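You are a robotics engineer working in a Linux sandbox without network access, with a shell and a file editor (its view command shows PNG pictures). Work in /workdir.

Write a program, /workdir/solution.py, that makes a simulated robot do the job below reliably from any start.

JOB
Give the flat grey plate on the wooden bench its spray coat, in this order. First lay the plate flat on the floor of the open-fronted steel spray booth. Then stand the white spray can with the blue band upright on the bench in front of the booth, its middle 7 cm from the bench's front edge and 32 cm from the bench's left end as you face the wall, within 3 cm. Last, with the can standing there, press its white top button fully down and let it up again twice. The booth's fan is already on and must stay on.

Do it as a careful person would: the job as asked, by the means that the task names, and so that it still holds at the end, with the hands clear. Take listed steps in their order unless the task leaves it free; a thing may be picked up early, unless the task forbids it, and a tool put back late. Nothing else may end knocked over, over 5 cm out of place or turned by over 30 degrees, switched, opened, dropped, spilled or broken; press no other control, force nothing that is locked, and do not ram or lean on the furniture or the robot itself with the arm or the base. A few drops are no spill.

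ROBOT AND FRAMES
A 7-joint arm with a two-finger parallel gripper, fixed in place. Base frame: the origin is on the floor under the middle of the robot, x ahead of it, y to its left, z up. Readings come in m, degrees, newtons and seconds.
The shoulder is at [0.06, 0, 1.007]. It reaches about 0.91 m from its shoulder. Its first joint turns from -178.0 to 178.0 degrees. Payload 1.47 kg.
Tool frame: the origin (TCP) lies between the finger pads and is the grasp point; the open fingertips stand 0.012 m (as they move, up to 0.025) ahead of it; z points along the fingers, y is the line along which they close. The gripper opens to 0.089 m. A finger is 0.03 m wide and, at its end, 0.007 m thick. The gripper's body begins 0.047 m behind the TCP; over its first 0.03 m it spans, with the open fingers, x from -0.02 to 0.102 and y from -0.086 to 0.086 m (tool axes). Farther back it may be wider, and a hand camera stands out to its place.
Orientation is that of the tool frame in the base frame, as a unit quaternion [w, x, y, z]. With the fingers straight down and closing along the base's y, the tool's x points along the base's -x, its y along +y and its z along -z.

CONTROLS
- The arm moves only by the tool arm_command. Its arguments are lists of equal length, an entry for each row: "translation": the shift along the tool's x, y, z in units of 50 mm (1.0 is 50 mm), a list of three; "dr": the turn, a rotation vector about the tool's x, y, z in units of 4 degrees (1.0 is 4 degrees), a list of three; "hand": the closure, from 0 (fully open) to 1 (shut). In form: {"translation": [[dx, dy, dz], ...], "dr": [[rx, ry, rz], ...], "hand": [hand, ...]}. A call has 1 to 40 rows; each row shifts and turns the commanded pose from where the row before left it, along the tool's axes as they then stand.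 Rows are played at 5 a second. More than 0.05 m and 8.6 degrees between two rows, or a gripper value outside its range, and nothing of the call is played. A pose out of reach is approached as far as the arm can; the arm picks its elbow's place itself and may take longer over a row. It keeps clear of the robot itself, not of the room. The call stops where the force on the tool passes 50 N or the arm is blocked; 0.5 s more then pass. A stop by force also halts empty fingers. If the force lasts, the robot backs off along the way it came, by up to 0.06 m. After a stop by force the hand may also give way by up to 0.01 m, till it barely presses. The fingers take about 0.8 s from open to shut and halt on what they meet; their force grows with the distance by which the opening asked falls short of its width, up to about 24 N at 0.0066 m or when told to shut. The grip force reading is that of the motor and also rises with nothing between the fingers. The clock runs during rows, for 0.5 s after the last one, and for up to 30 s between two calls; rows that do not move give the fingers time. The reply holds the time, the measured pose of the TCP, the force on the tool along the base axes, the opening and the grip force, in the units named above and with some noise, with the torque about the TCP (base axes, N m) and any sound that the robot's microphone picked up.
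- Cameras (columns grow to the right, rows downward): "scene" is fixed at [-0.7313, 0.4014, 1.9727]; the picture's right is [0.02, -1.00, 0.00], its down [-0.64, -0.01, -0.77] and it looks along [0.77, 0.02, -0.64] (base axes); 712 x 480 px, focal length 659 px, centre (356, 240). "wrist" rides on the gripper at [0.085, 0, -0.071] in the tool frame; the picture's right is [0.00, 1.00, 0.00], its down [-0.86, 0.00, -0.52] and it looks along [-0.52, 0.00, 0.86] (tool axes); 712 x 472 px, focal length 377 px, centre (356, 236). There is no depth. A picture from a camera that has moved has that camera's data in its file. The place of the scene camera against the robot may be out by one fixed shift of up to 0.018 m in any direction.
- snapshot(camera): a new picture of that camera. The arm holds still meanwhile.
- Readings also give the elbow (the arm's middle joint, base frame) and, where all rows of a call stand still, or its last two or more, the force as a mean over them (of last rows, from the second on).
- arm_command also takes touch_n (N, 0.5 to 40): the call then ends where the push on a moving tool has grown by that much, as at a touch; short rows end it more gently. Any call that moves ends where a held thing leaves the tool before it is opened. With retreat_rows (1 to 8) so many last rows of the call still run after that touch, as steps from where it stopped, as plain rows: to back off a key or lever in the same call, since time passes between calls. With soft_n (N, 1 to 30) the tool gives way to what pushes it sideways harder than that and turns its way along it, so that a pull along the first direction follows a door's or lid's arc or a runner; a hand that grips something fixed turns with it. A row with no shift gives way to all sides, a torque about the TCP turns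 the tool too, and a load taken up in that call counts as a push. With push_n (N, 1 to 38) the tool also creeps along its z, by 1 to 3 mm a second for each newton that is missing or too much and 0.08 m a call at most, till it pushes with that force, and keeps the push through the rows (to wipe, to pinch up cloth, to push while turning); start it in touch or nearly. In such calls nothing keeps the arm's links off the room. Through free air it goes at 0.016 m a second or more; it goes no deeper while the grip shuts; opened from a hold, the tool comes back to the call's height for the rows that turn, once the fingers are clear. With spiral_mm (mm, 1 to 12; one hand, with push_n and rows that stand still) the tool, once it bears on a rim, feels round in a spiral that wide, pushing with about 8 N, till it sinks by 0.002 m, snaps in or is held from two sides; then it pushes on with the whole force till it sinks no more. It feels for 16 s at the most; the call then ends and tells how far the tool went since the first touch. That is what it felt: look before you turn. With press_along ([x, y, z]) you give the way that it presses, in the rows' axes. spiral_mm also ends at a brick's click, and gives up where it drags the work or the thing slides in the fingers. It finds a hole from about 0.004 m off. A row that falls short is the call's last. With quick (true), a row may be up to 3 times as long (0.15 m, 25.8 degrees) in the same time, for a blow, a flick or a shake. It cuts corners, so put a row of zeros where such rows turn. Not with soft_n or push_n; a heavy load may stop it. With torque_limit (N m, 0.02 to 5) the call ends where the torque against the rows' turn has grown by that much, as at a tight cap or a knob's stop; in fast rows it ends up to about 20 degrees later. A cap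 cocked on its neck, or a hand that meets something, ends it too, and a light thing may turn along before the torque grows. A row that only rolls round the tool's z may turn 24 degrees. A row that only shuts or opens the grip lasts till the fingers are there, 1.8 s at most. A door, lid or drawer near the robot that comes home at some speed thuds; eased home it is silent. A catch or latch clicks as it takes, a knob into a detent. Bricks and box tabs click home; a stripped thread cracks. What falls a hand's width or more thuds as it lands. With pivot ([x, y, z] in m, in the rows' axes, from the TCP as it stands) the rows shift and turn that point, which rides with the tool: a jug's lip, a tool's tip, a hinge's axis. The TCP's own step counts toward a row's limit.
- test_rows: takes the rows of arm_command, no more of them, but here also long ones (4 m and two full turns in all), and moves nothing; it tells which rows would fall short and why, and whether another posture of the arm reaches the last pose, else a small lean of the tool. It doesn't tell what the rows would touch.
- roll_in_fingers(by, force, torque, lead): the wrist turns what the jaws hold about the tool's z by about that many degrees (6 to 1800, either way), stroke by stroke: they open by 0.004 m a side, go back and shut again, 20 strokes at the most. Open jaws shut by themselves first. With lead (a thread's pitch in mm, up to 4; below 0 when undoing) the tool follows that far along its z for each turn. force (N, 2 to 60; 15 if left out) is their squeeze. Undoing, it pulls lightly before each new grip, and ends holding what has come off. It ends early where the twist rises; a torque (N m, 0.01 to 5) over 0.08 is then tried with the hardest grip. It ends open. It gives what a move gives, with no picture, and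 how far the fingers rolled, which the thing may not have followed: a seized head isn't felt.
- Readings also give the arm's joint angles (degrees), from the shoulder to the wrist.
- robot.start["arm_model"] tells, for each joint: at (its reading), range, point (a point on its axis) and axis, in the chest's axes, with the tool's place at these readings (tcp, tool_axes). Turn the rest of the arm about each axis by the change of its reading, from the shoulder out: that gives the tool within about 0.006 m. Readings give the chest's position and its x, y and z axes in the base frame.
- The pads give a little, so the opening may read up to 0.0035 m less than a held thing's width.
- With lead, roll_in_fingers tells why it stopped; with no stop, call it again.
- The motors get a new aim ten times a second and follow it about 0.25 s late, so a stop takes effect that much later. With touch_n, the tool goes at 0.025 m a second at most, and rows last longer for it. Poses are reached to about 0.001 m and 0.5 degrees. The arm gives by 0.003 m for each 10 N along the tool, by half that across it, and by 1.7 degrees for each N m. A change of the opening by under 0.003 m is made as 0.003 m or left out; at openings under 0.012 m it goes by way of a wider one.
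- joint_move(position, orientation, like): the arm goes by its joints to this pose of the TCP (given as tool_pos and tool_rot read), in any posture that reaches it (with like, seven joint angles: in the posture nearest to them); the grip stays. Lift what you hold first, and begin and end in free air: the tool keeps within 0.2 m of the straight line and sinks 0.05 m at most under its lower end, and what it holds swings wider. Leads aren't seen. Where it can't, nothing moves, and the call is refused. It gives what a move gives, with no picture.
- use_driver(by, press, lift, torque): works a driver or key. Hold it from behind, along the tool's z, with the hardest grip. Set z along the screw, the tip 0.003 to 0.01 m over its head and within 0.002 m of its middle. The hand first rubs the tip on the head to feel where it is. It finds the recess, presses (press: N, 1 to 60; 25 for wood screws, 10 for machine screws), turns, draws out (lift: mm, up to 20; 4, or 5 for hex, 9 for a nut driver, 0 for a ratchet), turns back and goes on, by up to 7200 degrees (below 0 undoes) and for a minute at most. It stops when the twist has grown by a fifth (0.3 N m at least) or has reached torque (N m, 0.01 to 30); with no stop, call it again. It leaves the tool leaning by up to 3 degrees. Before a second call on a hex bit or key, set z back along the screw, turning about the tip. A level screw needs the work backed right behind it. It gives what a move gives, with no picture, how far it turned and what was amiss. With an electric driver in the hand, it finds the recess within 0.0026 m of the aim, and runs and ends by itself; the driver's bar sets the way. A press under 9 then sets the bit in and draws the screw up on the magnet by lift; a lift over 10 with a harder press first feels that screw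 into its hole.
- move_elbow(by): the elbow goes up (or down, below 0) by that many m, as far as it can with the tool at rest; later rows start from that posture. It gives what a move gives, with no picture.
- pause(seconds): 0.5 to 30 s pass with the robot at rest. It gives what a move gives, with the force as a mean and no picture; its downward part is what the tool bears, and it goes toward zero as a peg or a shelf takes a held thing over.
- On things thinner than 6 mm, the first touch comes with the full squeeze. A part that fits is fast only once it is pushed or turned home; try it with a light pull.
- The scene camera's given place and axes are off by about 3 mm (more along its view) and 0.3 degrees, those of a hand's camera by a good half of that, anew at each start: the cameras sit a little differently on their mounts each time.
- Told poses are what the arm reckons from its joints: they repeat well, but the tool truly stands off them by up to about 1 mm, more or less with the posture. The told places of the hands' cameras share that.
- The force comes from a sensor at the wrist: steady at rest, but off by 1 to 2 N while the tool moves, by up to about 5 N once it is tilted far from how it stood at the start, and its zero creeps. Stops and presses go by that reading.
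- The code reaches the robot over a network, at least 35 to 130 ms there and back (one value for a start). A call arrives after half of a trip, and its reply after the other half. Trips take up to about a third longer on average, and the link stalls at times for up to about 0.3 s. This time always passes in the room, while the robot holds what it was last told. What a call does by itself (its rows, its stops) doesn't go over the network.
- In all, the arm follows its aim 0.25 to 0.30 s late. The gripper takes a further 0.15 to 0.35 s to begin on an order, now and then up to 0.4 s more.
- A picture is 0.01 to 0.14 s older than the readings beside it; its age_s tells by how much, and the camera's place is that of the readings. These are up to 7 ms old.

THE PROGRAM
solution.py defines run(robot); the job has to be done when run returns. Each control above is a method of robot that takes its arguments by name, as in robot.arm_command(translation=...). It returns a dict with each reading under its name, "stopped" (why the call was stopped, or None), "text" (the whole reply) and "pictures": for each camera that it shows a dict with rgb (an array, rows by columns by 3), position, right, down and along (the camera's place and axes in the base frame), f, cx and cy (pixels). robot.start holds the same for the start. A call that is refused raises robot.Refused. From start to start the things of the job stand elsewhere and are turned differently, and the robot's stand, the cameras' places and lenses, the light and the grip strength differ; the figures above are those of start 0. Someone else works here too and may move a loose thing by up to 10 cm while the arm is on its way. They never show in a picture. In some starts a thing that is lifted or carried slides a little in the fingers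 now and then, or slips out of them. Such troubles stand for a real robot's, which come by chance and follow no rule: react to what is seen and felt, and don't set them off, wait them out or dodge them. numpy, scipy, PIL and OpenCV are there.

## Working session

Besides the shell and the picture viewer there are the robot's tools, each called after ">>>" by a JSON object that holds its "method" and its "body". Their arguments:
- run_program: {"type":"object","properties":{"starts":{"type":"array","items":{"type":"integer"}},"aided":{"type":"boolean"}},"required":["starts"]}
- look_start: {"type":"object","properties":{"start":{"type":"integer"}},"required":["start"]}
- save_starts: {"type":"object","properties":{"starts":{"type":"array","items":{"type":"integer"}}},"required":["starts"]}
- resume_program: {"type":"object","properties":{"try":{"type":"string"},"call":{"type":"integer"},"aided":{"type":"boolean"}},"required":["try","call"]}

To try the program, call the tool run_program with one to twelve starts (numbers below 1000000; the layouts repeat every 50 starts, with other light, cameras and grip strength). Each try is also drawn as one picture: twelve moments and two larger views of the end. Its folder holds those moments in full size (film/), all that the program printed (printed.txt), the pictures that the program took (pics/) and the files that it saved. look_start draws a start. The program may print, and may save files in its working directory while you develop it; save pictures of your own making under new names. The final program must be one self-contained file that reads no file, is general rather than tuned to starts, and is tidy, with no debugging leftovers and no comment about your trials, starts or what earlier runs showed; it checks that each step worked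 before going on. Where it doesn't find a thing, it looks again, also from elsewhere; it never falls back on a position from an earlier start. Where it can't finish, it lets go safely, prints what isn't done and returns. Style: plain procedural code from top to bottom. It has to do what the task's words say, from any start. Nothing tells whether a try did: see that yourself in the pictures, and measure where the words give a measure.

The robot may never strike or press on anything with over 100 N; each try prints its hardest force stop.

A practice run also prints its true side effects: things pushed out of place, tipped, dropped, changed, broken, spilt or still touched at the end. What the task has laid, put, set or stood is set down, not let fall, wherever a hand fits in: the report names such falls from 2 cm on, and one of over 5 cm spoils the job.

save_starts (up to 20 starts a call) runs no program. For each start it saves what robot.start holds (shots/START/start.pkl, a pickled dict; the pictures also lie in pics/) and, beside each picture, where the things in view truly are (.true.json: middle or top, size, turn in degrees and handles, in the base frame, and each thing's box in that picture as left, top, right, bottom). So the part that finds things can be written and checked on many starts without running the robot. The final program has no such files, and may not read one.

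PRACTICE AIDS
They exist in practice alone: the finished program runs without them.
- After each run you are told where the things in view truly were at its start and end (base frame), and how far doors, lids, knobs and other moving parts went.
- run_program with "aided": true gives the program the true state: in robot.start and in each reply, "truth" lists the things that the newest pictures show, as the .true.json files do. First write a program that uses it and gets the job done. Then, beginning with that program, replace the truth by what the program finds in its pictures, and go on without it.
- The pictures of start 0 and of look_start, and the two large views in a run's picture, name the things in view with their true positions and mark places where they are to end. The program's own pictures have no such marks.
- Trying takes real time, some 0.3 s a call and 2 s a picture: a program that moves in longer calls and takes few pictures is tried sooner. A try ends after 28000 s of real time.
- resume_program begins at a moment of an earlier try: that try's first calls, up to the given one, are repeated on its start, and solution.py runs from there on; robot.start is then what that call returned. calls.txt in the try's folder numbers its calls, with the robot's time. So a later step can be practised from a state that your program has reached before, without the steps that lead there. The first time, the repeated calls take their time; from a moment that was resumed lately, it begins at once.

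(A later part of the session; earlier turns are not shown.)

>>> {"method": "run_program", "body": {"starts": [25,21,8,7,15,11,4,19], "aided": true}}

```text
start 25: the program ran to its end; ended at 263 s after 225 calls; force stops 0; side effects: none; picture: runs/009_start25/film.png
truly, at the start (base frame, m): primed frame badge middle [0.694, 0.335, 0.904], turned 173.0 degrees; spray booth floor top [0.0, 0.64, 0.904], turned 0.0 degrees; blue spray paint can middle [0.651, 0.317, 1.0], turned -97.0 degrees; paint bench top top [0.33, 0.585, 0.9], turned 90.0 degrees
truly, at the end (base frame, m): primed frame badge middle [0.008, 0.635, 0.908], turned -115.0 degrees; spray booth floor top [0.0, 0.64, 0.904], turned 0.0 degrees; blue spray paint can middle [-0.002, 0.35, 0.992], turned -11.0 degrees; paint bench top top [0.33, 0.585, 0.9], turned 90.0 degrees; spray can button middle [-0.002, 0.35, 1.096], slid to -0.0 (shut 0.0, open 0.004)
truly, parts that move: spray booth fan switch turns from 0 (shut) to 90 (open) degrees: 90 at the start, 90 to 90 on the way, 90 at the end; drying cabinet door turns from 0 (shut) to 110 (open) degrees: 0 at the start, 0 to 0 on the way, 0 at the end; spray can button slides from 0 (shut) to 4 (open) mm: -0 at the start, -0 to 4 on the way, -0 at the end; drying cabinet start key slides from 0 (shut) to 4 (open) mm: -0 at the start, -0 to -0 on the way, -0 at the end
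9.1 c0.030   
#213 arm_c spray>push_button>play t249.6 [  0.3199   0.0689   0.2376 175.0357  -0.0353] J[150 -28 -36 109 -16  95 -57] F[0.0, -0.1, -0.3] M[0.02, -0.01, -0.02] g0.0/20.2 c0.025   
   push_button (0.0s) -> True
#214 arm_c spray>play t251.2 [  0.3194   0.0693   0.2688 175.0356  -0.1296] J[152 -27 -36 102 -15  99 -58] F[-0.1, -0.4, -0.1] M[0.06, -0.02, -0.01] g0.0/20.6 c0.015   
#215 arm_c spray>set_hand t253.8 [  0.3197   0.0691   0.2689 175.0361  -0.1094] J[152 -27 -35 103 -16  99 -58] F[-0.3, -0.1, -0.2] M[0.02, -0.04, -0.02] g0.0888/0.0 c0.015   
   plan_route (0.2s) -> (11, array([  0.365 ,  -0.0079,   0.3   , 120.    ,  42.    ]))
#216 joint survey>travel>hop t255.0 [  0.3236   0.0623   0.2713 169.9769   3.5782] J[145 -29 -32 105 -12  97 -55] F[-0.2, 0.1, 0.1] M[-0.03, -0.02, 0.0] g0.0888/0.1 c0.020   
#217 joint survey>travel>hop t256.0 [  0.3283   0.0548   0.2744 164.9927   7.3979] J[138 -30 -28 107  -8  95 -53] F[0.1, -0.2, -0.2] M[0.02, 0.01, -0.01] g0.0888/0.1 c0.027   
#218 joint survey>travel>hop t256.9 [  0.3321   0.0483   0.2775 159.9483  11.4132] J[131 -33 -25 110  -4  92 -51] F[0.6, 0.0, -0.1] M[-0.02, 0.07, 0.0] g0.0888/0.1 c0.037   
#219 joint survey>travel>hop t258.8 [  0.3605  -0.0013   0.2968 124.9075  37.9066] J[ 77 -57  -3 134  25  77 -49] F[0.4, -0.5, 0.2] M[0.04, -0.02, 0.02] g0.0888/0.1 c0.068   
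#220 joint survey>travel>hop t259.8 [  0.3651  -0.0082   0.3001 119.9399  41.9502] J[ 71 -62  -1 137  30  76 -49] F[-0.7, -0.6, -0.5] M[0.09, -0.13, -0.07] g0.0888/0.0 c0.066   
#221 PIC 22 wrist survey>look | prime [0.33  0.355 0.008] yaw 65 tilt 0 | blue  [0.32  0.07  0.092] yaw -11 tilt 0 btn -0.0
#222 PIC 23 wrist seek>look | prime [0.33  0.355 0.008] yaw 65 tilt 0 | blue  [0.32  0.07  0.092] yaw -11 tilt 0 btn -0.0
   find_can (0.2s) -> [0.3193 0.0692 0.0017]
   plan_route (0.2s) -> (13, array([ 0.6 , -0.01,  0.3 , 90.  , 42.  ]))
#223 joint survey>travel>hop t261.9 [  0.4918  -0.0096   0.3003 103.8241  41.856 ] J[ 47 -54  -3 134  32  78 -59] F[-0.1, -0.5, 0.2] M[0.01, -0.08, 0.0] g0.0888/0.1 c0.115   
#224 joint survey>travel>hop t263.2 [ 0.6005 -0.0101  0.2997 90.0161 42.1737] J[ 29 -43   0 129  37  75 -64] F[-0.4, -0.2, 0.2] M[-0.02, -0.11, -0.02] g0.0888/0.1 c0.129   
#225 PIC 24 wrist survey>look | prime [0.33  0.355 0.008] yaw 65 tilt 0 | blue  [0.32  0.07  0.092] yaw -11 tilt 0
Done: the plate lies in the booth, the can stands on its spot, and its button was pressed twice.
FRAME error at can spot [ 1.9779 -0.2733]

start 21: the program ran to its end; ended at 106 s after 94 calls; force stops 0; side effects: none; picture: runs/009_start21/film.png
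truly, at the start (base frame, m): primed frame badge middle [0.529, 0.185, 0.904], turned -41.0 degrees; blue spray paint can middle [0.574, 0.176, 1.0], turned 49.0 degrees; paint bench top top [0.576, 0.251, 0.9], turned 45.0 degrees; spray can button middle [0.574, 0.176, 1.104], slid to -0.0 (shut 0.0, open 0.004); spray booth fan switch middle [0.303, 0.331, 1.34], turned to 90.0 degrees (shut 0.0, open 90.0)
truly, at the end (base frame, m): primed frame badge middle [0.529, 0.185, 0.904], turned -41.0 degrees; spray booth floor top [0.382, 0.523, 0.904], turned -45.0 degrees; blue spray paint can middle [0.026, 0.493, 0.992], turned 151.0 degrees; paint bench top top [0.576, 0.251, 0.9], turned 45.0 degrees; spray can button middle [0.026, 0.493, 1.096], slid to -0.0 (shut 0.0, open 0.004); spray booth fan switch middle [0.303, 0.331, 1.34], turned to 90.0 degrees (shut 0.0, open 90.0)
truly, parts that move: spray can button slides from 0 (shut) to 4 (open) mm: -0 at the start, -0 to -0 on the way, -0 at the end; spray booth fan switch turns from 0 (shut) to 90 (open) degrees: 90 at the start, 90 to 90 on the way, 90 at the end; drying cabinet door turns from 0 (shut) to 110 (open) degrees: 0 at the start, 0 to 0 on the way, 0 at the end; drying cabinet start key slides from 0 (shut) to 4 (open) mm: -0 at the start, -0 to -0 on the way, -0 at the end
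 ] J[ 71 -24   6 137  35  43 -58] F[0.9, 0.0, -4.5] M[0.08, 0.12, 0.08] g0.0661/27.5 c0.062   
#84 joint park_can>move_can>carry>hop t89.5 [  0.1466   0.0983   0.1564 162.3942  35.5267] J[ 77 -23   3 136  33  41 -56] F[0.7, -0.3, -4.9] M[0.14, 0.12, 0.04] g0.0661/27.1 c0.061   
#85 joint park_can>move_can>carry>hop t90.5 [  0.1293   0.0935   0.156  164.622   35.3892] J[ 82 -21   0 135  32  41 -55] F[0.9, -0.5, -5.1] M[0.17, 0.15, 0.06] g0.0661/26.5 c0.059   
#86 joint park_can>move_can>carry>hop t91.4 [  0.1118   0.0886   0.1558 166.7273  35.4011] J[ 88 -19  -2 133  30  40 -55] F[0.8, -0.2, -4.5] M[0.1, 0.11, 0.05] g0.0661/26.3 c0.050   
#87 joint park_can>move_can>carry>hop t92.3 [  0.0955   0.0851   0.156  168.9655  35.3709] J[ 94 -17  -6 131  29  40 -54] F[1.0, -0.2, -4.7] M[0.12, 0.14, 0.06] g0.0661/26.9 c0.041   
#88 PIC 13 wrist park_can>move_can>set_down>look | prime [0.663 0.225 0.004] yaw 4 tilt 0 | blue  [0.091 0.085 0.109] yaw 16 tilt 1 btn -0.0
#89 arm_c park_can>move_can>set_down>set_down>play t95.1 [  0.0944   0.0842   0.139  168.9254  35.1769] J[ 94 -16  -5 133  30  37 -56] F[0.9, -0.5, -2.9] M[0.13, 0.07, 0.04] g0.0661/27.0 c0.041 STOP stopped in row 11: the force on the tool changed by as much as was ask  
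#90 arm_c park_can>move_can>set_down>set_down>set_hand t97.5 [  0.0943   0.0841   0.139  168.9414  35.2732] J[ 94 -16  -5 133  30  37 -56] F[0.8, -0.3, -0.7] M[0.13, 0.13, 0.04] g0.0887/0.1 c0.041   
#91 arm_c park_can>move_can>play t100.1 [  0.1683   0.0704   0.244  168.9489  35.2745] J[ 88 -29  -8 127  23  58 -52] F[0.9, -0.2, -0.8] M[0.12, 0.15, 0.05] g0.0887/0.1 c0.054   
#92 PIC 14 wrist park_can>move_can>seek>look | prime [0.663 0.225 0.004] yaw 4 tilt 0 | blue  [0.09  0.085 0.092] yaw 16 tilt 0 btn -0.0
   find_can (0.2s) -> [0.0895 0.0848 0.0002]
#93 PIC 15 wrist seek>look | prime [0.663 0.225 0.004] yaw 4 tilt 0 | blue  [0.09  0.085 0.092] yaw 16 tilt 0 btn -0.0
   find_plate (0.4s) -> [ 0.1182  0.241   0.0117 89.8161]
   plan_route (0.5s) -> (0, None)
   plan_route (0.4s) -> (0, None)
   plan_route (0.5s) -> (0, None)
   plan_route (0.5s) -> (0, None)
   plan_route (0.5s) -> (0, None)
#94 arm_c let_go>slide_to>play t105.7 [  0.2136   0.0609   0.3095 168.9722  35.2217] J[ 87 -33 -11 118  19  70 -50] F[1.2, 0.1, -1.0] M[0.1, 0.2, 0.09] g0.0887/0.0 c0.037   
Stopped because the hand found no free way. Not done: lay the plate in the booth; stand the can on its spot; press the button twice.
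FRAME error at can spot [ 0.4464 -1.2012]

start 8: the program ran to its end; ended at 17 s after 13 calls; force stops 0; side effects: none; picture: runs/009_start8/film.png
truly, at the start (base frame, m): primed frame badge middle [0.445, -0.497, 0.904], turned 60.0 degrees; spray booth floor top [0.69, 0.25, 0.904], turned -90.0 degrees; blue spray paint can middle [0.445, -0.451, 1.0], turned 150.0 degrees; paint bench top top [0.635, -0.08, 0.9], turned 0.0 degrees; spray can button middle [0.445, -0.451, 1.104], slid to -0.0 (shut 0.0, open 0.004); spray booth fan switch middle [0.499, 0.17, 1.34], turned to 90.0 degrees (shut 0.0, open 90.0)
truly, at the end (base frame, m): primed frame badge middle [0.445, -0.497, 0.904], turned 60.0 degrees; spray booth floor top [0.69, 0.25, 0.904], turned -90.0 degrees; blue spray paint can middle [0.445, -0.451, 1.0], turned 150.0 degrees; paint bench top top [0.635, -0.08, 0.9], turned 0.0 degrees; spray can button middle [0.445, -0.451, 1.104], slid to -0.0 (shut 0.0, open 0.004); spray booth fan switch middle [0.499, 0.17, 1.34], turned to 90.0 degrees (shut 0.0, open 90.0)
truly, parts that move: spray can button slides from 0 (shut) to 4 (open) mm: -0 at the start, -0 to -0 on the way, -0 at the end; spray booth fan switch turns from 0 (shut) to 90 (open) degrees: 90 at the start, 90 to 90 on the way, 90 at the end
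 M[0.01, 0.06, 0.01] g0.0888/0.0 c0.100   
#4 joint get_bearings>survey>travel>hop t4.8 [  0.317   -0.0266   0.3521 182.6491  19.1378] J[104 -38 -36  97 -14  96 -25] F[0.4, -0.1, 0.2] M[0.0, 0.07, 0.01] g0.0888/0.1 c0.079   
#5 joint get_bearings>survey>travel>hop t6.5 [  0.2779  -0.0171   0.3208 128.4373  32.3965] J[ 65 -37  -7 119 -16  67  22] F[-0.1, 0.0, -0.4] M[0.01, -0.02, 0.01] g0.0888/0.1 c0.120   
#6 joint get_bearings>survey>travel>hop t8.1 [ 0.2504 -0.01    0.2997 89.9292 41.9435] J[ 34 -30  25 117 -24  69  64] F[-0.3, 0.7, -0.9] M[-0.08, -0.14, -0.05] g0.0888/0.1 c0.070   
#7 PIC 2 wrist get_bearings>survey>look | prime [1.07  0.116 0.004] yaw -30 tilt 0 | blue  [1.024 0.116 0.1  ] yaw 60 tilt 0 btn -0.0
   plan_route (0.2s) -> (17, array([ 0.6 , -0.01,  0.3 , 90.  , 42.  ]))
#8 joint get_bearings>survey>travel>hop t9.8 [ 0.3903 -0.0102  0.2998 89.9293 41.3267] J[ 23 -54  16 134 -11  66  39] F[-0.3, 1.1, -0.9] M[-0.12, -0.13, -0.08] g0.0888/0.1 c0.062   
REFUSED joint_move it found no way there; nothing moved [3.9103543512085137, -70.33523929016431, 4.549950591067923, 142.06564990294925, -0.5612890570904923, 66.94344018063596, 7.279149181925172] from [23.9, -54.8, 16.8, 134.1, -11.5, 66.2, 39.6] gap [0.0829]
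   plan_route (0.3s) -> (10, array([ 0.6 , -0.01,  0.3 , 90.  , 42.  ]))
REFUSED joint_move it found no way there; nothing moved [22.793614564156773, -70.0655179722706, -1.650553091972261, 141.75542253491005, -17.058918729877863, 69.32736208750174, 22.264337854417818] from [23.9, -54.8, 16.8, 134.1, -11.5, 66.2, 39.6] gap [0.1259]
   plan_route (0.7s) -> (14, array([ 0.6 , -0.01,  0.3 , 90.  , 42.  ]))
#9 joint get_bearings>survey>travel>hop t12.1 [ 0.5047 -0.0103  0.2996 90.0962 24.2374] J[ 10 -53   4 127  -1  83  14] F[-0.4, 0.6, -0.5] M[-0.08, -0.09, -0.03] g0.0888/0.1 c0.091   
#10 joint get_bearings>survey>travel>hop t16.9 [ 0.6    -0.0102  0.2997 89.9292 41.9435] J[  39  -45  -12  116  151  -70 -152] F[-0.3, 0.7, -0.8] M[-0.07, -0.11, -0.04] g0.0888/0.0 c0.154   
#11 PIC 3 wrist get_bearings>survey>look | prime [1.07  0.116 0.004] yaw -30 tilt 0 | blue  [1.024 0.116 0.1  ] yaw 60 tilt 0 btn -0.0
   plan_route (3.8s) -> (0, None)
   plan_route (3.6s) -> (0, None)
   plan_route (3.3s) -> (0, None)
   plan_route (3.5s) -> (0, None)
   plan_route (3.3s) -> (0, None)
Stopped because the hand found no free way. Not done: lay the plate in the booth; stand the can on its spot; press the button twice.
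FRAME error at can spot [ 2.7621 -1.4754]

start 7: the program ran to its end; ended at 370 s after 307 calls; force stops 0; side effects: none; picture: runs/009_start7/film.png
truly, at the start (base frame, m): primed frame badge middle [0.682, -0.061, 0.904], turned 68.0 degrees; spray booth floor top [0.382, 0.594, 0.904], turned -45.0 degrees; blue spray paint can middle [0.676, -0.015, 1.0], turned 158.0 degrees; paint bench top top [0.576, 0.322, 0.9], turned 45.0 degrees; spray can button middle [0.675, -0.015, 1.104], slid to -0.0 (shut 0.0, open 0.004)
truly, at the end (base frame, m): primed frame badge middle [0.384, 0.584, 0.908], turned 121.0 degrees; spray booth floor top [0.382, 0.594, 0.904], turned -45.0 degrees; blue spray paint can middle [0.175, 0.39, 0.992], turned -152.0 degrees; paint bench top top [0.576, 0.322, 0.9], turned 45.0 degrees; spray booth fan switch middle [0.303, 0.402, 1.34], turned to 90.0 degrees (shut 0.0, open 90.0)
truly, parts that move: spray can button slides from 0 (shut) to 4 (open) mm: -0 at the start, -0 to 4 on the way, -0 at the end; drying cabinet door turns from 0 (shut) to 110 (open) degrees: 0 at the start, 0 to 0 on the way, 0 at the end; drying cabinet start key slides from 0 (shut) to 4 (open) mm: -0 at the start, -0 to -0 on the way, -0 at the end; spray booth fan switch turns from 0 (shut) to 90 (open) degrees: 90 at the start, 90 to 90 on the way, 90 at the end
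.0/16.2 c0.026   
#295 arm_c spray>push_button t353.2 [  0.3203   0.07     0.2246 163.5922   1.0007] J[ 98 -14 -21 105  -4  87 -40] F[-1.4, -4.9, 26.2] M[-0.13, -0.03, 0.01] g0.0/15.8 c0.026   
#296 arm_c spray>push_button t354.5 [  0.3201   0.0703   0.2246 163.5899   1.1176] J[101 -15 -23 105  -5  87 -39] F[-1.0, -5.8, 30.9] M[-0.18, -0.02, 0.0] g0.0/15.0 c0.026   
#297 arm_c spray>push_button>play t356.8 [  0.3195   0.07     0.2379 163.5958   0.102 ] J[101 -13 -23 101  -4  91 -40] F[-0.2, -0.3, 0.4] M[0.05, -0.02, 0.0] g0.0/17.6 c0.025   
   push_button (0.0s) -> True
#298 arm_c spray>play t358.5 [  0.3204   0.0698   0.2686 163.4966   0.    ] J[100 -11 -22  95  -4  95 -40] F[-0.1, -0.1, 0.8] M[0.02, -0.01, 0.01] g0.0/17.9 c0.026   
#299 arm_c spray>set_hand t361.1 [  0.3204   0.0698   0.2686 163.4966   0.    ] J[100 -11 -22  95  -4  95 -40] F[-0.1, -0.2, 0.6] M[0.02, -0.02, 0.01] g0.0884/0.1 c0.026   
   plan_route (0.2s) -> (12, array([  0.3433,  -0.0169,   0.3   , 105.    ,  42.    ]))
#300 joint survey>travel>hop t362.3 [  0.322    0.0618   0.2715 158.4432   3.56  ] J[ 99 -15 -21  98  -3  93 -35] F[-0.1, -0.2, 0.0] M[0.03, -0.02, 0.01] g0.0884/0.1 c0.032   
#301 joint survey>travel>hop t364.0 [  0.3363   0.0111   0.2894 124.4054  28.1863] J[ 93 -45 -10 127 -10  69   5] F[0.3, -0.9, 0.2] M[0.08, 0.04, 0.05] g0.0887/0.2 c0.077   
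#302 joint survey>travel>hop t365.4 [  0.3435  -0.0173   0.2998 104.8463  42.1768] J[ 88 -57   0 138 -20  62  32] F[0.2, -1.6, -0.2] M[0.15, 0.01, 0.12] g0.0884/0.1 c0.054   
#303 PIC 50 wrist survey>look | prime [0.331 0.355 0.008] yaw -14 tilt 0 | blue  [0.32  0.07  0.092] yaw 73 tilt 0 btn -0.0
#304 PIC 51 wrist seek>look | prime [0.331 0.355 0.008] yaw -14 tilt 0 | blue  [0.32  0.07  0.092] yaw 73 tilt 0 btn -0.0
   find_can (0.2s) -> [ 0.3198  0.0699 -0.0002]
   plan_route (0.2s) -> (13, array([ 0.6 , -0.01,  0.3 , 90.  , 42.  ]))
#305 joint survey>travel>hop t367.5 [ 0.482  -0.0141  0.3002 96.7907 41.8636] J[ 64 -69  -4 142 -11  65  10] F[-0.3, -1.7, -0.2] M[0.15, -0.03, 0.1] g0.0884/0.0 c0.116   
#306 joint survey>travel>hop t369.5 [ 0.5999 -0.0101  0.2999 90.0353 41.8978] J[ 47 -67 -13 140  -8  64  -7] F[-0.4, -1.7, 0.1] M[0.13, -0.04, 0.11] g0.0884/0.1 c0.154   
#307 PIC 52 wrist survey>look | prime [0.331 0.355 0.008] yaw -14 tilt 0 | blue  [0.32  0.07  0.092] yaw 73 tilt 0 btn -0.0
Done: the plate lies in the booth, the can stands on its spot, and its button was pressed twice.
FRAME error at can spot [1.9888 0.5955]

start 15: the program ran to its end; ended at 312 s after 257 calls; force stops 0; side effects: none; picture: runs/009_start15/film.png
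truly, at the start (base frame, m): primed frame badge middle [0.622, -0.072, 0.904], turned 121.0 degrees; spray booth floor top [0.382, 0.523, 0.904], turned -45.0 degrees; blue spray paint can middle [0.582, -0.05, 1.0], turned -149.0 degrees; paint bench top top [0.576, 0.251, 0.9], turned 45.0 degrees; spray can button middle [0.582, -0.05, 1.104], slid to -0.0 (shut 0.0, open 0.004); spray booth fan switch middle [0.303, 0.331, 1.34], turned to 90.0 degrees (shut 0.0, open 90.0)
truly, at the end (base frame, m): primed frame badge middle [0.386, 0.515, 0.908], turned 72.0 degrees; spray booth floor top [0.382, 0.523, 0.904], turned -45.0 degrees; blue spray paint can middle [0.176, 0.319, 0.992], turned 138.0 degrees; paint bench top top [0.576, 0.251, 0.9], turned 45.0 degrees; spray can button middle [0.176, 0.319, 1.096], slid to -0.0 (shut 0.0, open 0.004); spray booth fan switch middle [0.303, 0.331, 1.34], turned to 90.0 degrees (shut 0.0, open 90.0)
truly, parts that move: spray can button slides from 0 (shut) to 4 (open) mm: -0 at the start, -0 to 4 on the way, -0 at the end; spray booth fan switch turns from 0 (shut) to 90 (open) degrees: 90 at the start, 90 to 90 on the way, 90 at the end; drying cabinet door turns from 0 (shut) to 110 (open) degrees: 0 at the start, 0 to 0 on the way, 0 at the end; drying cabinet start key slides from 0 (shut) to 4 (open) mm: -0 at the start, -0 to -0 on the way, -0 at the end
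  0.2251  9.9104 -0.2706] J[ 84 -27 -10 116  -4  89 110] F[-1.0, -3.2, 20.1] M[-0.12, 0.06, -0.01] g0.0/22.2 c0.030   
#246 arm_c spray>push_button t294.0 [ 0.3195  0.0695  0.2243  9.8022 -0.1624] J[ 84 -27 -10 116  -4  88 110] F[-1.0, -3.7, 23.1] M[-0.11, 0.07, -0.01] g0.0/22.4 c0.031   
#247 arm_c spray>push_button t295.2 [ 0.3196  0.0691  0.2238  9.7997 -0.3409] J[ 84 -27 -10 117  -4  88 110] F[-1.7, -3.7, 25.2] M[-0.13, 0.07, -0.01] g0.0/21.8 c0.031   
#248 arm_c spray>push_button t296.5 [ 0.3196  0.0693  0.2238  9.8003 -0.2663] J[ 83 -27 -10 117  -4  88 110] F[-2.0, -4.4, 28.9] M[-0.13, 0.03, -0.01] g0.0/21.8 c0.031   
#249 arm_c spray>push_button t297.7 [ 0.3195  0.0695  0.2238  9.7971 -0.4449] J[ 83 -27  -9 117  -4  88 110] F[-2.2, -5.3, 33.6] M[-0.14, 0.01, -0.01] g0.0/21.6 c0.031   
#250 arm_c spray>push_button>play t300.1 [0.3196 0.0695 0.2381 9.9477 0.0111] J[ 83 -24 -10 111  -3  93 109] F[-0.2, -0.1, -0.3] M[0.02, -0.02, 0.0] g0.0/18.5 c0.023   
   push_button (0.0s) -> True
#251 arm_c spray>play t301.8 [0.3199 0.0698 0.2687 9.9474 0.2874] J[ 82 -23  -8 106  -3  97 109] F[0.3, 0.1, -0.2] M[-0.02, 0.06, 0.0] g0.0/18.0 c0.027   
#252 arm_c spray>set_hand t304.2 [0.3193 0.0697 0.2688 9.8039 0.2532] J[ 84 -23 -10 106  -4  97 109] F[-0.1, -0.1, 0.1] M[0.02, -0.01, 0.0] g0.0888/0.0 c0.027   
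   plan_route (0.2s) -> (14, array([  0.3433,  -0.0169,   0.3   , 105.    ,  42.    ]))
#253 joint survey>travel>hop t305.5 [ 0.3212  0.0633  0.2711 16.7105  3.364 ] J[ 81 -24  -6 106  -6  98 103] F[0.2, -0.2, 0.0] M[0.04, 0.04, 0.0] g0.0888/0.0 c0.039   
#254 joint survey>travel>hop t307.0 [ 0.333   0.0201  0.2867 64.3855 24.2301] J[ 88 -42   1 121 -21  92  67] F[-0.2, 0.0, -0.3] M[0.0, -0.03, -0.02] g0.0888/0.0 c0.034   
#255 joint survey>travel>hop t311.7 [  0.3438  -0.0175   0.3001 104.9068  42.0092] J[  20  -50   15  117 -149  -73  155] F[0.4, 0.5, -0.1] M[-0.04, 0.03, 0.01] g0.0888/0.0 c0.062   
#256 PIC 32 wrist survey>look | prime [0.329 0.357 0.008] yaw -63 tilt 0 | blue  [0.319 0.07  0.092] yaw 3 tilt 0 btn -0.0
#257 PIC 33 wrist seek>look | prime [0.329 0.357 0.008] yaw -63 tilt 0 | blue  [0.319 0.07  0.092] yaw 3 tilt 0 btn -0.0
   find_can (0.2s) -> [0.3195 0.0694 0.0002]
   plan_route (4.0s) -> (0, None)
   plan_route (3.9s) -> (0, None)
   plan_route (4.5s) -> (0, None)
   plan_route (4.1s) -> (0, None)
   plan_route (4.3s) -> (0, None)
Stopped because the hand found no free way. Not done: the final check.
FRAME error at can spot [ 0.6117 -0.1623]

start 11: the program ran to its end; ended at 251 s after 219 calls; force stops 0; side effects: none; picture: runs/009_start11/film.png
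truly, at the start (base frame, m): primed frame badge middle [0.581, -0.014, 0.904], turned -90.0 degrees; spray booth floor top [0.382, 0.523, 0.904], turned -45.0 degrees; blue spray paint can middle [0.603, -0.054, 1.0], turned 0.0 degrees; paint bench top top [0.576, 0.251, 0.9], turned 45.0 degrees; spray can button middle [0.603, -0.054, 1.104], slid to -0.0 (shut 0.0, open 0.004)
truly, at the end (base frame, m): primed frame badge middle [0.385, 0.516, 0.908], turned -137.0 degrees; spray booth floor top [0.382, 0.523, 0.904], turned -45.0 degrees; blue spray paint can middle [0.173, 0.322, 0.992], turned 76.0 degrees; paint bench top top [0.576, 0.251, 0.9], turned 45.0 degrees; spray can button middle [0.173, 0.322, 1.096], slid to -0.0 (shut 0.0, open 0.004); spray booth fan switch middle [0.303, 0.331, 1.34], turned to 90.0 degrees (shut 0.0, open 90.0)
truly, parts that move: spray can button slides from 0 (shut) to 4 (open) mm: -0 at the start, -0 to 4 on the way, -0 at the end; drying cabinet door turns from 0 (shut) to 110 (open) degrees: 0 at the start, 0 to 0 on the way, 0 at the end; drying cabinet start key slides from 0 (shut) to 4 (open) mm: -0 at the start, -0 to -0 on the way, -0 at the end; spray booth fan switch turns from 0 (shut) to 90 (open) degrees: 90 at the start, 90 to 90 on the way, 90 at the end
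M[-0.05, 0.04, -0.01] g0.0/21.6 c0.029   
#208 arm_c spray>push_button t233.1 [  0.317    0.0696   0.2257 175.5567   0.3921] J[ 85 -26 -10 115  -4  89 -54] F[-0.4, -3.6, 17.7] M[-0.02, 0.05, -0.01] g0.0/22.3 c0.029   ['heard: click']
#209 arm_c spray>push_button t234.2 [  0.3172   0.0691   0.2247 175.5561   0.4401] J[ 85 -26 -10 116  -4  89 -54] F[-1.0, -4.1, 21.2] M[-0.03, 0.04, -0.02] g0.0/21.8 c0.030   
#210 arm_c spray>push_button t235.4 [  0.317    0.0695   0.2245 175.5553   0.4882] J[ 85 -26 -10 116  -4  89 -54] F[-0.7, -4.6, 23.9] M[-0.05, 0.03, 0.0] g0.0/21.9 c0.030   
#211 arm_c spray>push_button t236.6 [  0.317    0.0699   0.2246 175.5545   0.5362] J[ 85 -26 -10 116  -4  89 -54] F[-0.9, -5.4, 29.3] M[-0.09, 0.02, -0.01] g0.0/22.4 c0.030   
#212 arm_c spray>push_button>play t238.8 [  0.3173   0.0694   0.2379 175.561    0.2402] J[ 84 -24 -10 112  -3  93 -55] F[0.4, -0.4, 0.1] M[0.07, 0.05, -0.01] g0.0/22.5 c0.025   
   push_button (0.0s) -> True
#213 arm_c spray>play t240.3 [  0.3171   0.0691   0.2689 175.5591  -0.3121] J[ 84 -23  -9 106  -4  97 -55] F[0.5, -0.3, 0.2] M[0.06, 0.06, -0.01] g0.0/23.0 c0.029   
#214 arm_c spray>set_hand t242.9 [  0.317    0.069    0.269  175.5591  -0.3121] J[ 84 -23  -9 106  -4  97 -55] F[0.5, -0.4, 0.2] M[0.07, 0.07, -0.01] g0.0888/0.1 c0.030   
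   plan_route (0.2s) -> (13, array([  0.3433,  -0.0169,   0.3   , 105.    ,  42.    ]))
#215 joint survey>travel>hop t244.0 [  0.319    0.062    0.2713 170.3295   2.8702] J[ 83 -26  -9 108  -2  95 -50] F[0.3, -0.2, 0.4] M[0.05, 0.04, -0.02] g0.0888/0.1 c0.032   
#216 joint survey>travel>hop t245.6 [  0.3326   0.0164   0.2879 131.9804  25.5818] J[ 89 -54 -10 129  -6  78  -5] F[0.0, -0.9, -0.9] M[0.19, -0.02, -0.02] g0.0888/0.0 c0.078   
#217 joint survey>travel>hop t251.3 [  0.3433  -0.0172   0.3    105.1069  42.1561] J[  18  -51   15  117 -149  -73  154] F[1.1, -0.2, -1.9] M[0.18, 0.01, 0.07] g0.0888/0.1 c0.061   
#218 PIC 24 wrist survey>look | prime [0.329 0.357 0.008] yaw 88 tilt 0 | blue  [0.317 0.07  0.092] yaw -59 tilt 0 btn -0.0
#219 PIC 25 wrist seek>look | prime [0.329 0.357 0.008] yaw 88 tilt 0 | blue  [0.317 0.07  0.092] yaw -59 tilt 0 btn -0.0
   find_can (0.2s) -> [0.3166 0.0694 0.0015]
   plan_route (4.4s) -> (0, None)
   plan_route (4.2s) -> (0, None)
   plan_route (4.4s) -> (0, None)
   plan_route (4.4s) -> (0, None)
   plan_route (4.5s) -> (0, None)
Stopped because the hand found no free way. Not done: the final check.
FRAME error at can spot [2.2681 0.2696]

start 4: the program ran to its end; ended at 240 s after 205 calls; force stops 0; side effects: none; picture: runs/009_start4/film.png
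truly, at the start (base frame, m): primed frame badge middle [0.585, -0.112, 0.904], turned -159.0 degrees; spray booth floor top [0.453, 0.452, 0.904], turned -45.0 degrees; blue spray paint can middle [0.556, -0.148, 1.0], turned -69.0 degrees; paint bench top top [0.647, 0.18, 0.9], turned 45.0 degrees; spray can button middle [0.556, -0.148, 1.104], slid to -0.0 (shut 0.0, open 0.004); spray booth fan switch middle [0.374, 0.261, 1.34], turned to 90.0 degrees (shut 0.0, open 90.0)
truly, at the end (base frame, m): primed frame badge middle [0.459, 0.444, 0.908], turned -162.0 degrees; spray booth floor top [0.453, 0.452, 0.904], turned -45.0 degrees; blue spray paint can middle [0.249, 0.247, 0.992], turned -72.0 degrees; paint bench top top [0.647, 0.18, 0.9], turned 45.0 degrees; spray booth fan switch middle [0.374, 0.261, 1.34], turned to 90.0 degrees (shut 0.0, open 90.0)
truly, parts that move: spray can button slides from 0 (shut) to 4 (open) mm: -0 at the start, -0 to 4 on the way, -0 at the end; spray booth fan switch turns from 0 (shut) to 90 (open) degrees: 90 at the start, 90 to 90 on the way, 90 at the end; drying cabinet door turns from 0 (shut) to 110 (open) degrees: 0 at the start, 0 to 0 on the way, 0 at the end; drying cabinet start key slides from 0 (shut) to 4 (open) mm: -0 at the start, -0 to -0 on the way, -0 at the end
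0887/0.0 c0.035   
#195 joint survey>travel>hop t232.8 [ 0.3207  0.0101  0.2896 67.542  27.9309] J[ 77 -55   0 129 -22  89  51] F[-0.3, 0.1, 0.0] M[0.0, -0.06, -0.01] g0.0887/0.0 c0.065   
REFUSED joint_move it found no way there; nothing moved [85.11085071138288, -76.41575963046189, -1.064797850864747, 141.331926169554, -26.58667314816551, 81.17130914952516, 35.559323973123696] from [77.3, -55.8, -0.4, 129.5, -22.8, 89.4, 51.2] gap [0.0906]
   plan_route (0.2s) -> (5, array([ 0.32, -0.02,  0.3 , 90.  , 42.  ]))
REFUSED joint_move it found no way there; nothing moved [109.01058328558489, -76.96836174888993, -3.9941586469625245, 139.21161862087533, -40.311778478855715, 93.33882430184603, 50.94380340744222] from [77.3, -55.8, -0.4, 129.5, -22.8, 89.4, 51.2] gap [0.0906]
   plan_route (0.2s) -> (4, array([ 0.32, -0.02,  0.3 , 90.  , 42.  ]))
REFUSED joint_move it found no way there; nothing moved [68.87158561689378, -76.78965591640821, 1.8763196083813831, 142.3977971126903, -15.03985975910606, 75.81001484078102, 23.51780488588022] from [77.3, -55.8, -0.4, 129.5, -22.8, 89.4, 51.2] gap [0.0906]
   plan_route (0.2s) -> (4, array([ 0.2967, -0.0169,  0.3   , 75.    , 42.    ]))
#196 joint survey>travel>hop t234.8 [ 0.2958 -0.017   0.2999 75.0137 42.1962] J[ 78 -67   7 138 -25  82  50] F[-0.3, 0.6, 0.0] M[-0.04, -0.04, -0.06] g0.0887/0.1 c0.057   
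#197 PIC 20 wrist survey>look | prime [0.331 0.357 0.008] yaw 63 tilt 0 | blue  [0.322 0.069 0.092] yaw -27 tilt 0 btn -0.0
#198 PIC 21 wrist seek>look | prime [0.331 0.357 0.008] yaw 63 tilt 0 | blue  [0.322 0.069 0.092] yaw -27 tilt 0 btn -0.0
   find_can (0.2s) -> [0.3214 0.069  0.0032]
   plan_route (0.4s) -> (18, array([ 0.6 , -0.01,  0.3 , 90.  , 42.  ]))
#199 joint survey>travel>hop t237.2 [ 0.4079 -0.0138  0.3333 77.3625 42.1145] J[ 46 -72  -1 136 -10  75  11] F[0.1, 0.5, 0.2] M[-0.04, 0.01, -0.04] g0.0887/0.1 c0.102   
#200 joint survey>travel>hop t238.8 [ 0.5295 -0.0093  0.3102 85.5494 42.1499] J[ 31 -65 -18 135  -1  68 -23] F[0.3, 0.3, 0.3] M[-0.02, 0.02, -0.01] g0.0887/0.0 c0.134   
#201 joint survey>travel>hop t240.0 [ 0.6003 -0.0102  0.2999 90.1408 42.27  ] J[ 23 -53 -26 130   8  68 -45] F[0.0, 0.4, -0.3] M[0.01, -0.04, -0.02] g0.0887/0.1 c0.154   
#202 PIC 22 wrist survey>look | prime [0.331 0.357 0.008] yaw 63 tilt 0 | blue  [0.322 0.069 0.092] yaw -27 tilt 0 btn -0.0
Done: the plate lies in the booth, the can stands on its spot, and its button was pressed twice.
FRAME error at can spot [ 1.2232 -1.3488]

start 19: the program ran to its end; ended at 14 s after 12 calls; force stops 0; side effects: none; picture: runs/009_start19/film.png
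truly, at the start (base frame, m): primed frame badge middle [0.252, 0.298, 0.904], turned -53.0 degrees; spray booth floor top [0.311, 0.594, 0.904], turned -45.0 degrees; blue spray paint can middle [0.294, 0.28, 1.0], turned 37.0 degrees; spray can button middle [0.294, 0.28, 1.104], slid to -0.0 (shut 0.0, open 0.004); spray booth fan switch middle [0.233, 0.402, 1.34], turned to 90.0 degrees (shut 0.0, open 90.0)
truly, at the end (base frame, m): primed frame badge middle [0.252, 0.298, 0.904], turned -53.0 degrees; spray booth floor top [0.311, 0.594, 0.904], turned -45.0 degrees; blue spray paint can middle [0.294, 0.28, 1.0], turned 37.0 degrees; paint bench top top [0.506, 0.322, 0.9], turned 45.0 degrees; spray can button middle [0.294, 0.28, 1.104], slid to -0.0 (shut 0.0, open 0.004); spray booth fan switch middle [0.233, 0.402, 1.34], turned to 90.0 degrees (shut 0.0, open 90.0)
truly, parts that move: spray can button slides from 0 (shut) to 4 (open) mm: -0 at the start, -0 to -0 on the way, -0 at the end; spray booth fan switch turns from 0 (shut) to 90 (open) degrees: 90 at the start, 90 to 90 on the way, 90 at the end
n -0.0
#2 PIC 1 wrist get_bearings>look btn -0.0
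   fit_bench (0.0s) -> True
   find_can (0.2s) -> [0.5304 0.1304 0.004 ]
   plan_route (0.6s) -> (18, array([  0.3136,   0.0164,   0.3   , 135.    ,  42.    ]))
#3 joint get_bearings>survey>travel>hop t2.7 [  0.3412  -0.0035   0.3931 225.1083   6.4232] J[ 89 -13  -5  74   6 119 -92] F[0.2, 0.2, -0.1] M[-0.03, 0.02, 0.01] g0.0887/0.1 c0.018   
#4 joint get_bearings>survey>travel>hop t3.6 [  0.3401   0.0012   0.3899 224.6414  12.8577] J[ 88 -13  -8  75  12 119 -93] F[0.5, 0.3, 0.1] M[-0.05, 0.08, 0.03] g0.0887/0.0 c0.041   
#5 joint get_bearings>survey>travel>hop t5.1 [  0.3353  -0.0015   0.355  192.6574  20.9619] J[ 99 -28 -15  98  11  98 -59] F[0.1, 0.9, -0.4] M[-0.13, 0.04, 0.06] g0.0887/0.1 c0.050   
#6 joint get_bearings>survey>travel>hop t6.8 [  0.3184   0.0142   0.3131 148.5381  37.5376] J[ 94 -49  -7 130   4  62 -15] F[-1.3, 0.2, -0.5] M[-0.04, -0.15, -0.12] g0.0887/0.0 c0.073   
#7 joint get_bearings>survey>travel>hop t7.9 [  0.3137   0.0163   0.3    134.9298  41.8421] J[ 92 -53  -2 137  -3  53   2] F[-1.5, -0.2, 0.1] M[-0.04, -0.18, -0.18] g0.0887/0.0 c0.049   
#8 PIC 2 wrist get_bearings>survey>look | prime [0.485 0.112 0.004] yaw -8 tilt 0 | blue  [0.528 0.129 0.1  ] yaw 82 tilt 0 btn -0.0
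   plan_route (0.2s) -> (17, array([ 0.6 , -0.01,  0.3 , 90.  , 42.  ]))
#9 joint get_bearings>survey>travel>hop t11.8 [  0.4477   0.0042   0.3086 123.9879  42.2152] J[  11  -42   11  116 -137  -80  125] F[-2.4, 0.1, 0.1] M[-0.07, -0.26, -0.25] g0.0887/0.0 c0.073   
#10 joint get_bearings>survey>travel>hop t12.7 [  0.4861   0.0011   0.3109 121.1046  42.2265] J[   7  -42    7  117 -138  -82  121] F[-2.1, -0.1, -0.4] M[-0.02, -0.24, -0.24] g0.0887/0.1 c0.080   
#11 joint get_bearings>survey>travel>hop t13.7 [  0.5425  -0.0042   0.3055 105.6375  42.1469] J[  -1  -45    4  119 -141  -81  124] F[-2.9, -0.4, -0.1] M[-0.01, -0.34, -0.26] g0.0887/0.0 c0.075   
REFUSED joint_move it found no way there; nothing moved [6.184252257485423, -76.28126489083716, 1.8854021027774455, 141.46292221943955, 26.257098215797377, 80.08130597016138, -33.84748403483327] from [-1.8, -45.1, 4.8, 119.4, -141.3, -81.7, 124.7] gap [0.083]
   plan_route (4.8s) -> (0, None)
   plan_route (4.4s) -> (0, None)
   plan_route (4.4s) -> (0, None)
   plan_route (4.4s) -> (0, None)
Stopped because the hand found no free way. Not done: lay the plate in the booth; stand the can on its spot; press the button twice.
FRAME error at can spot [-2.0617  2.1438]
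```

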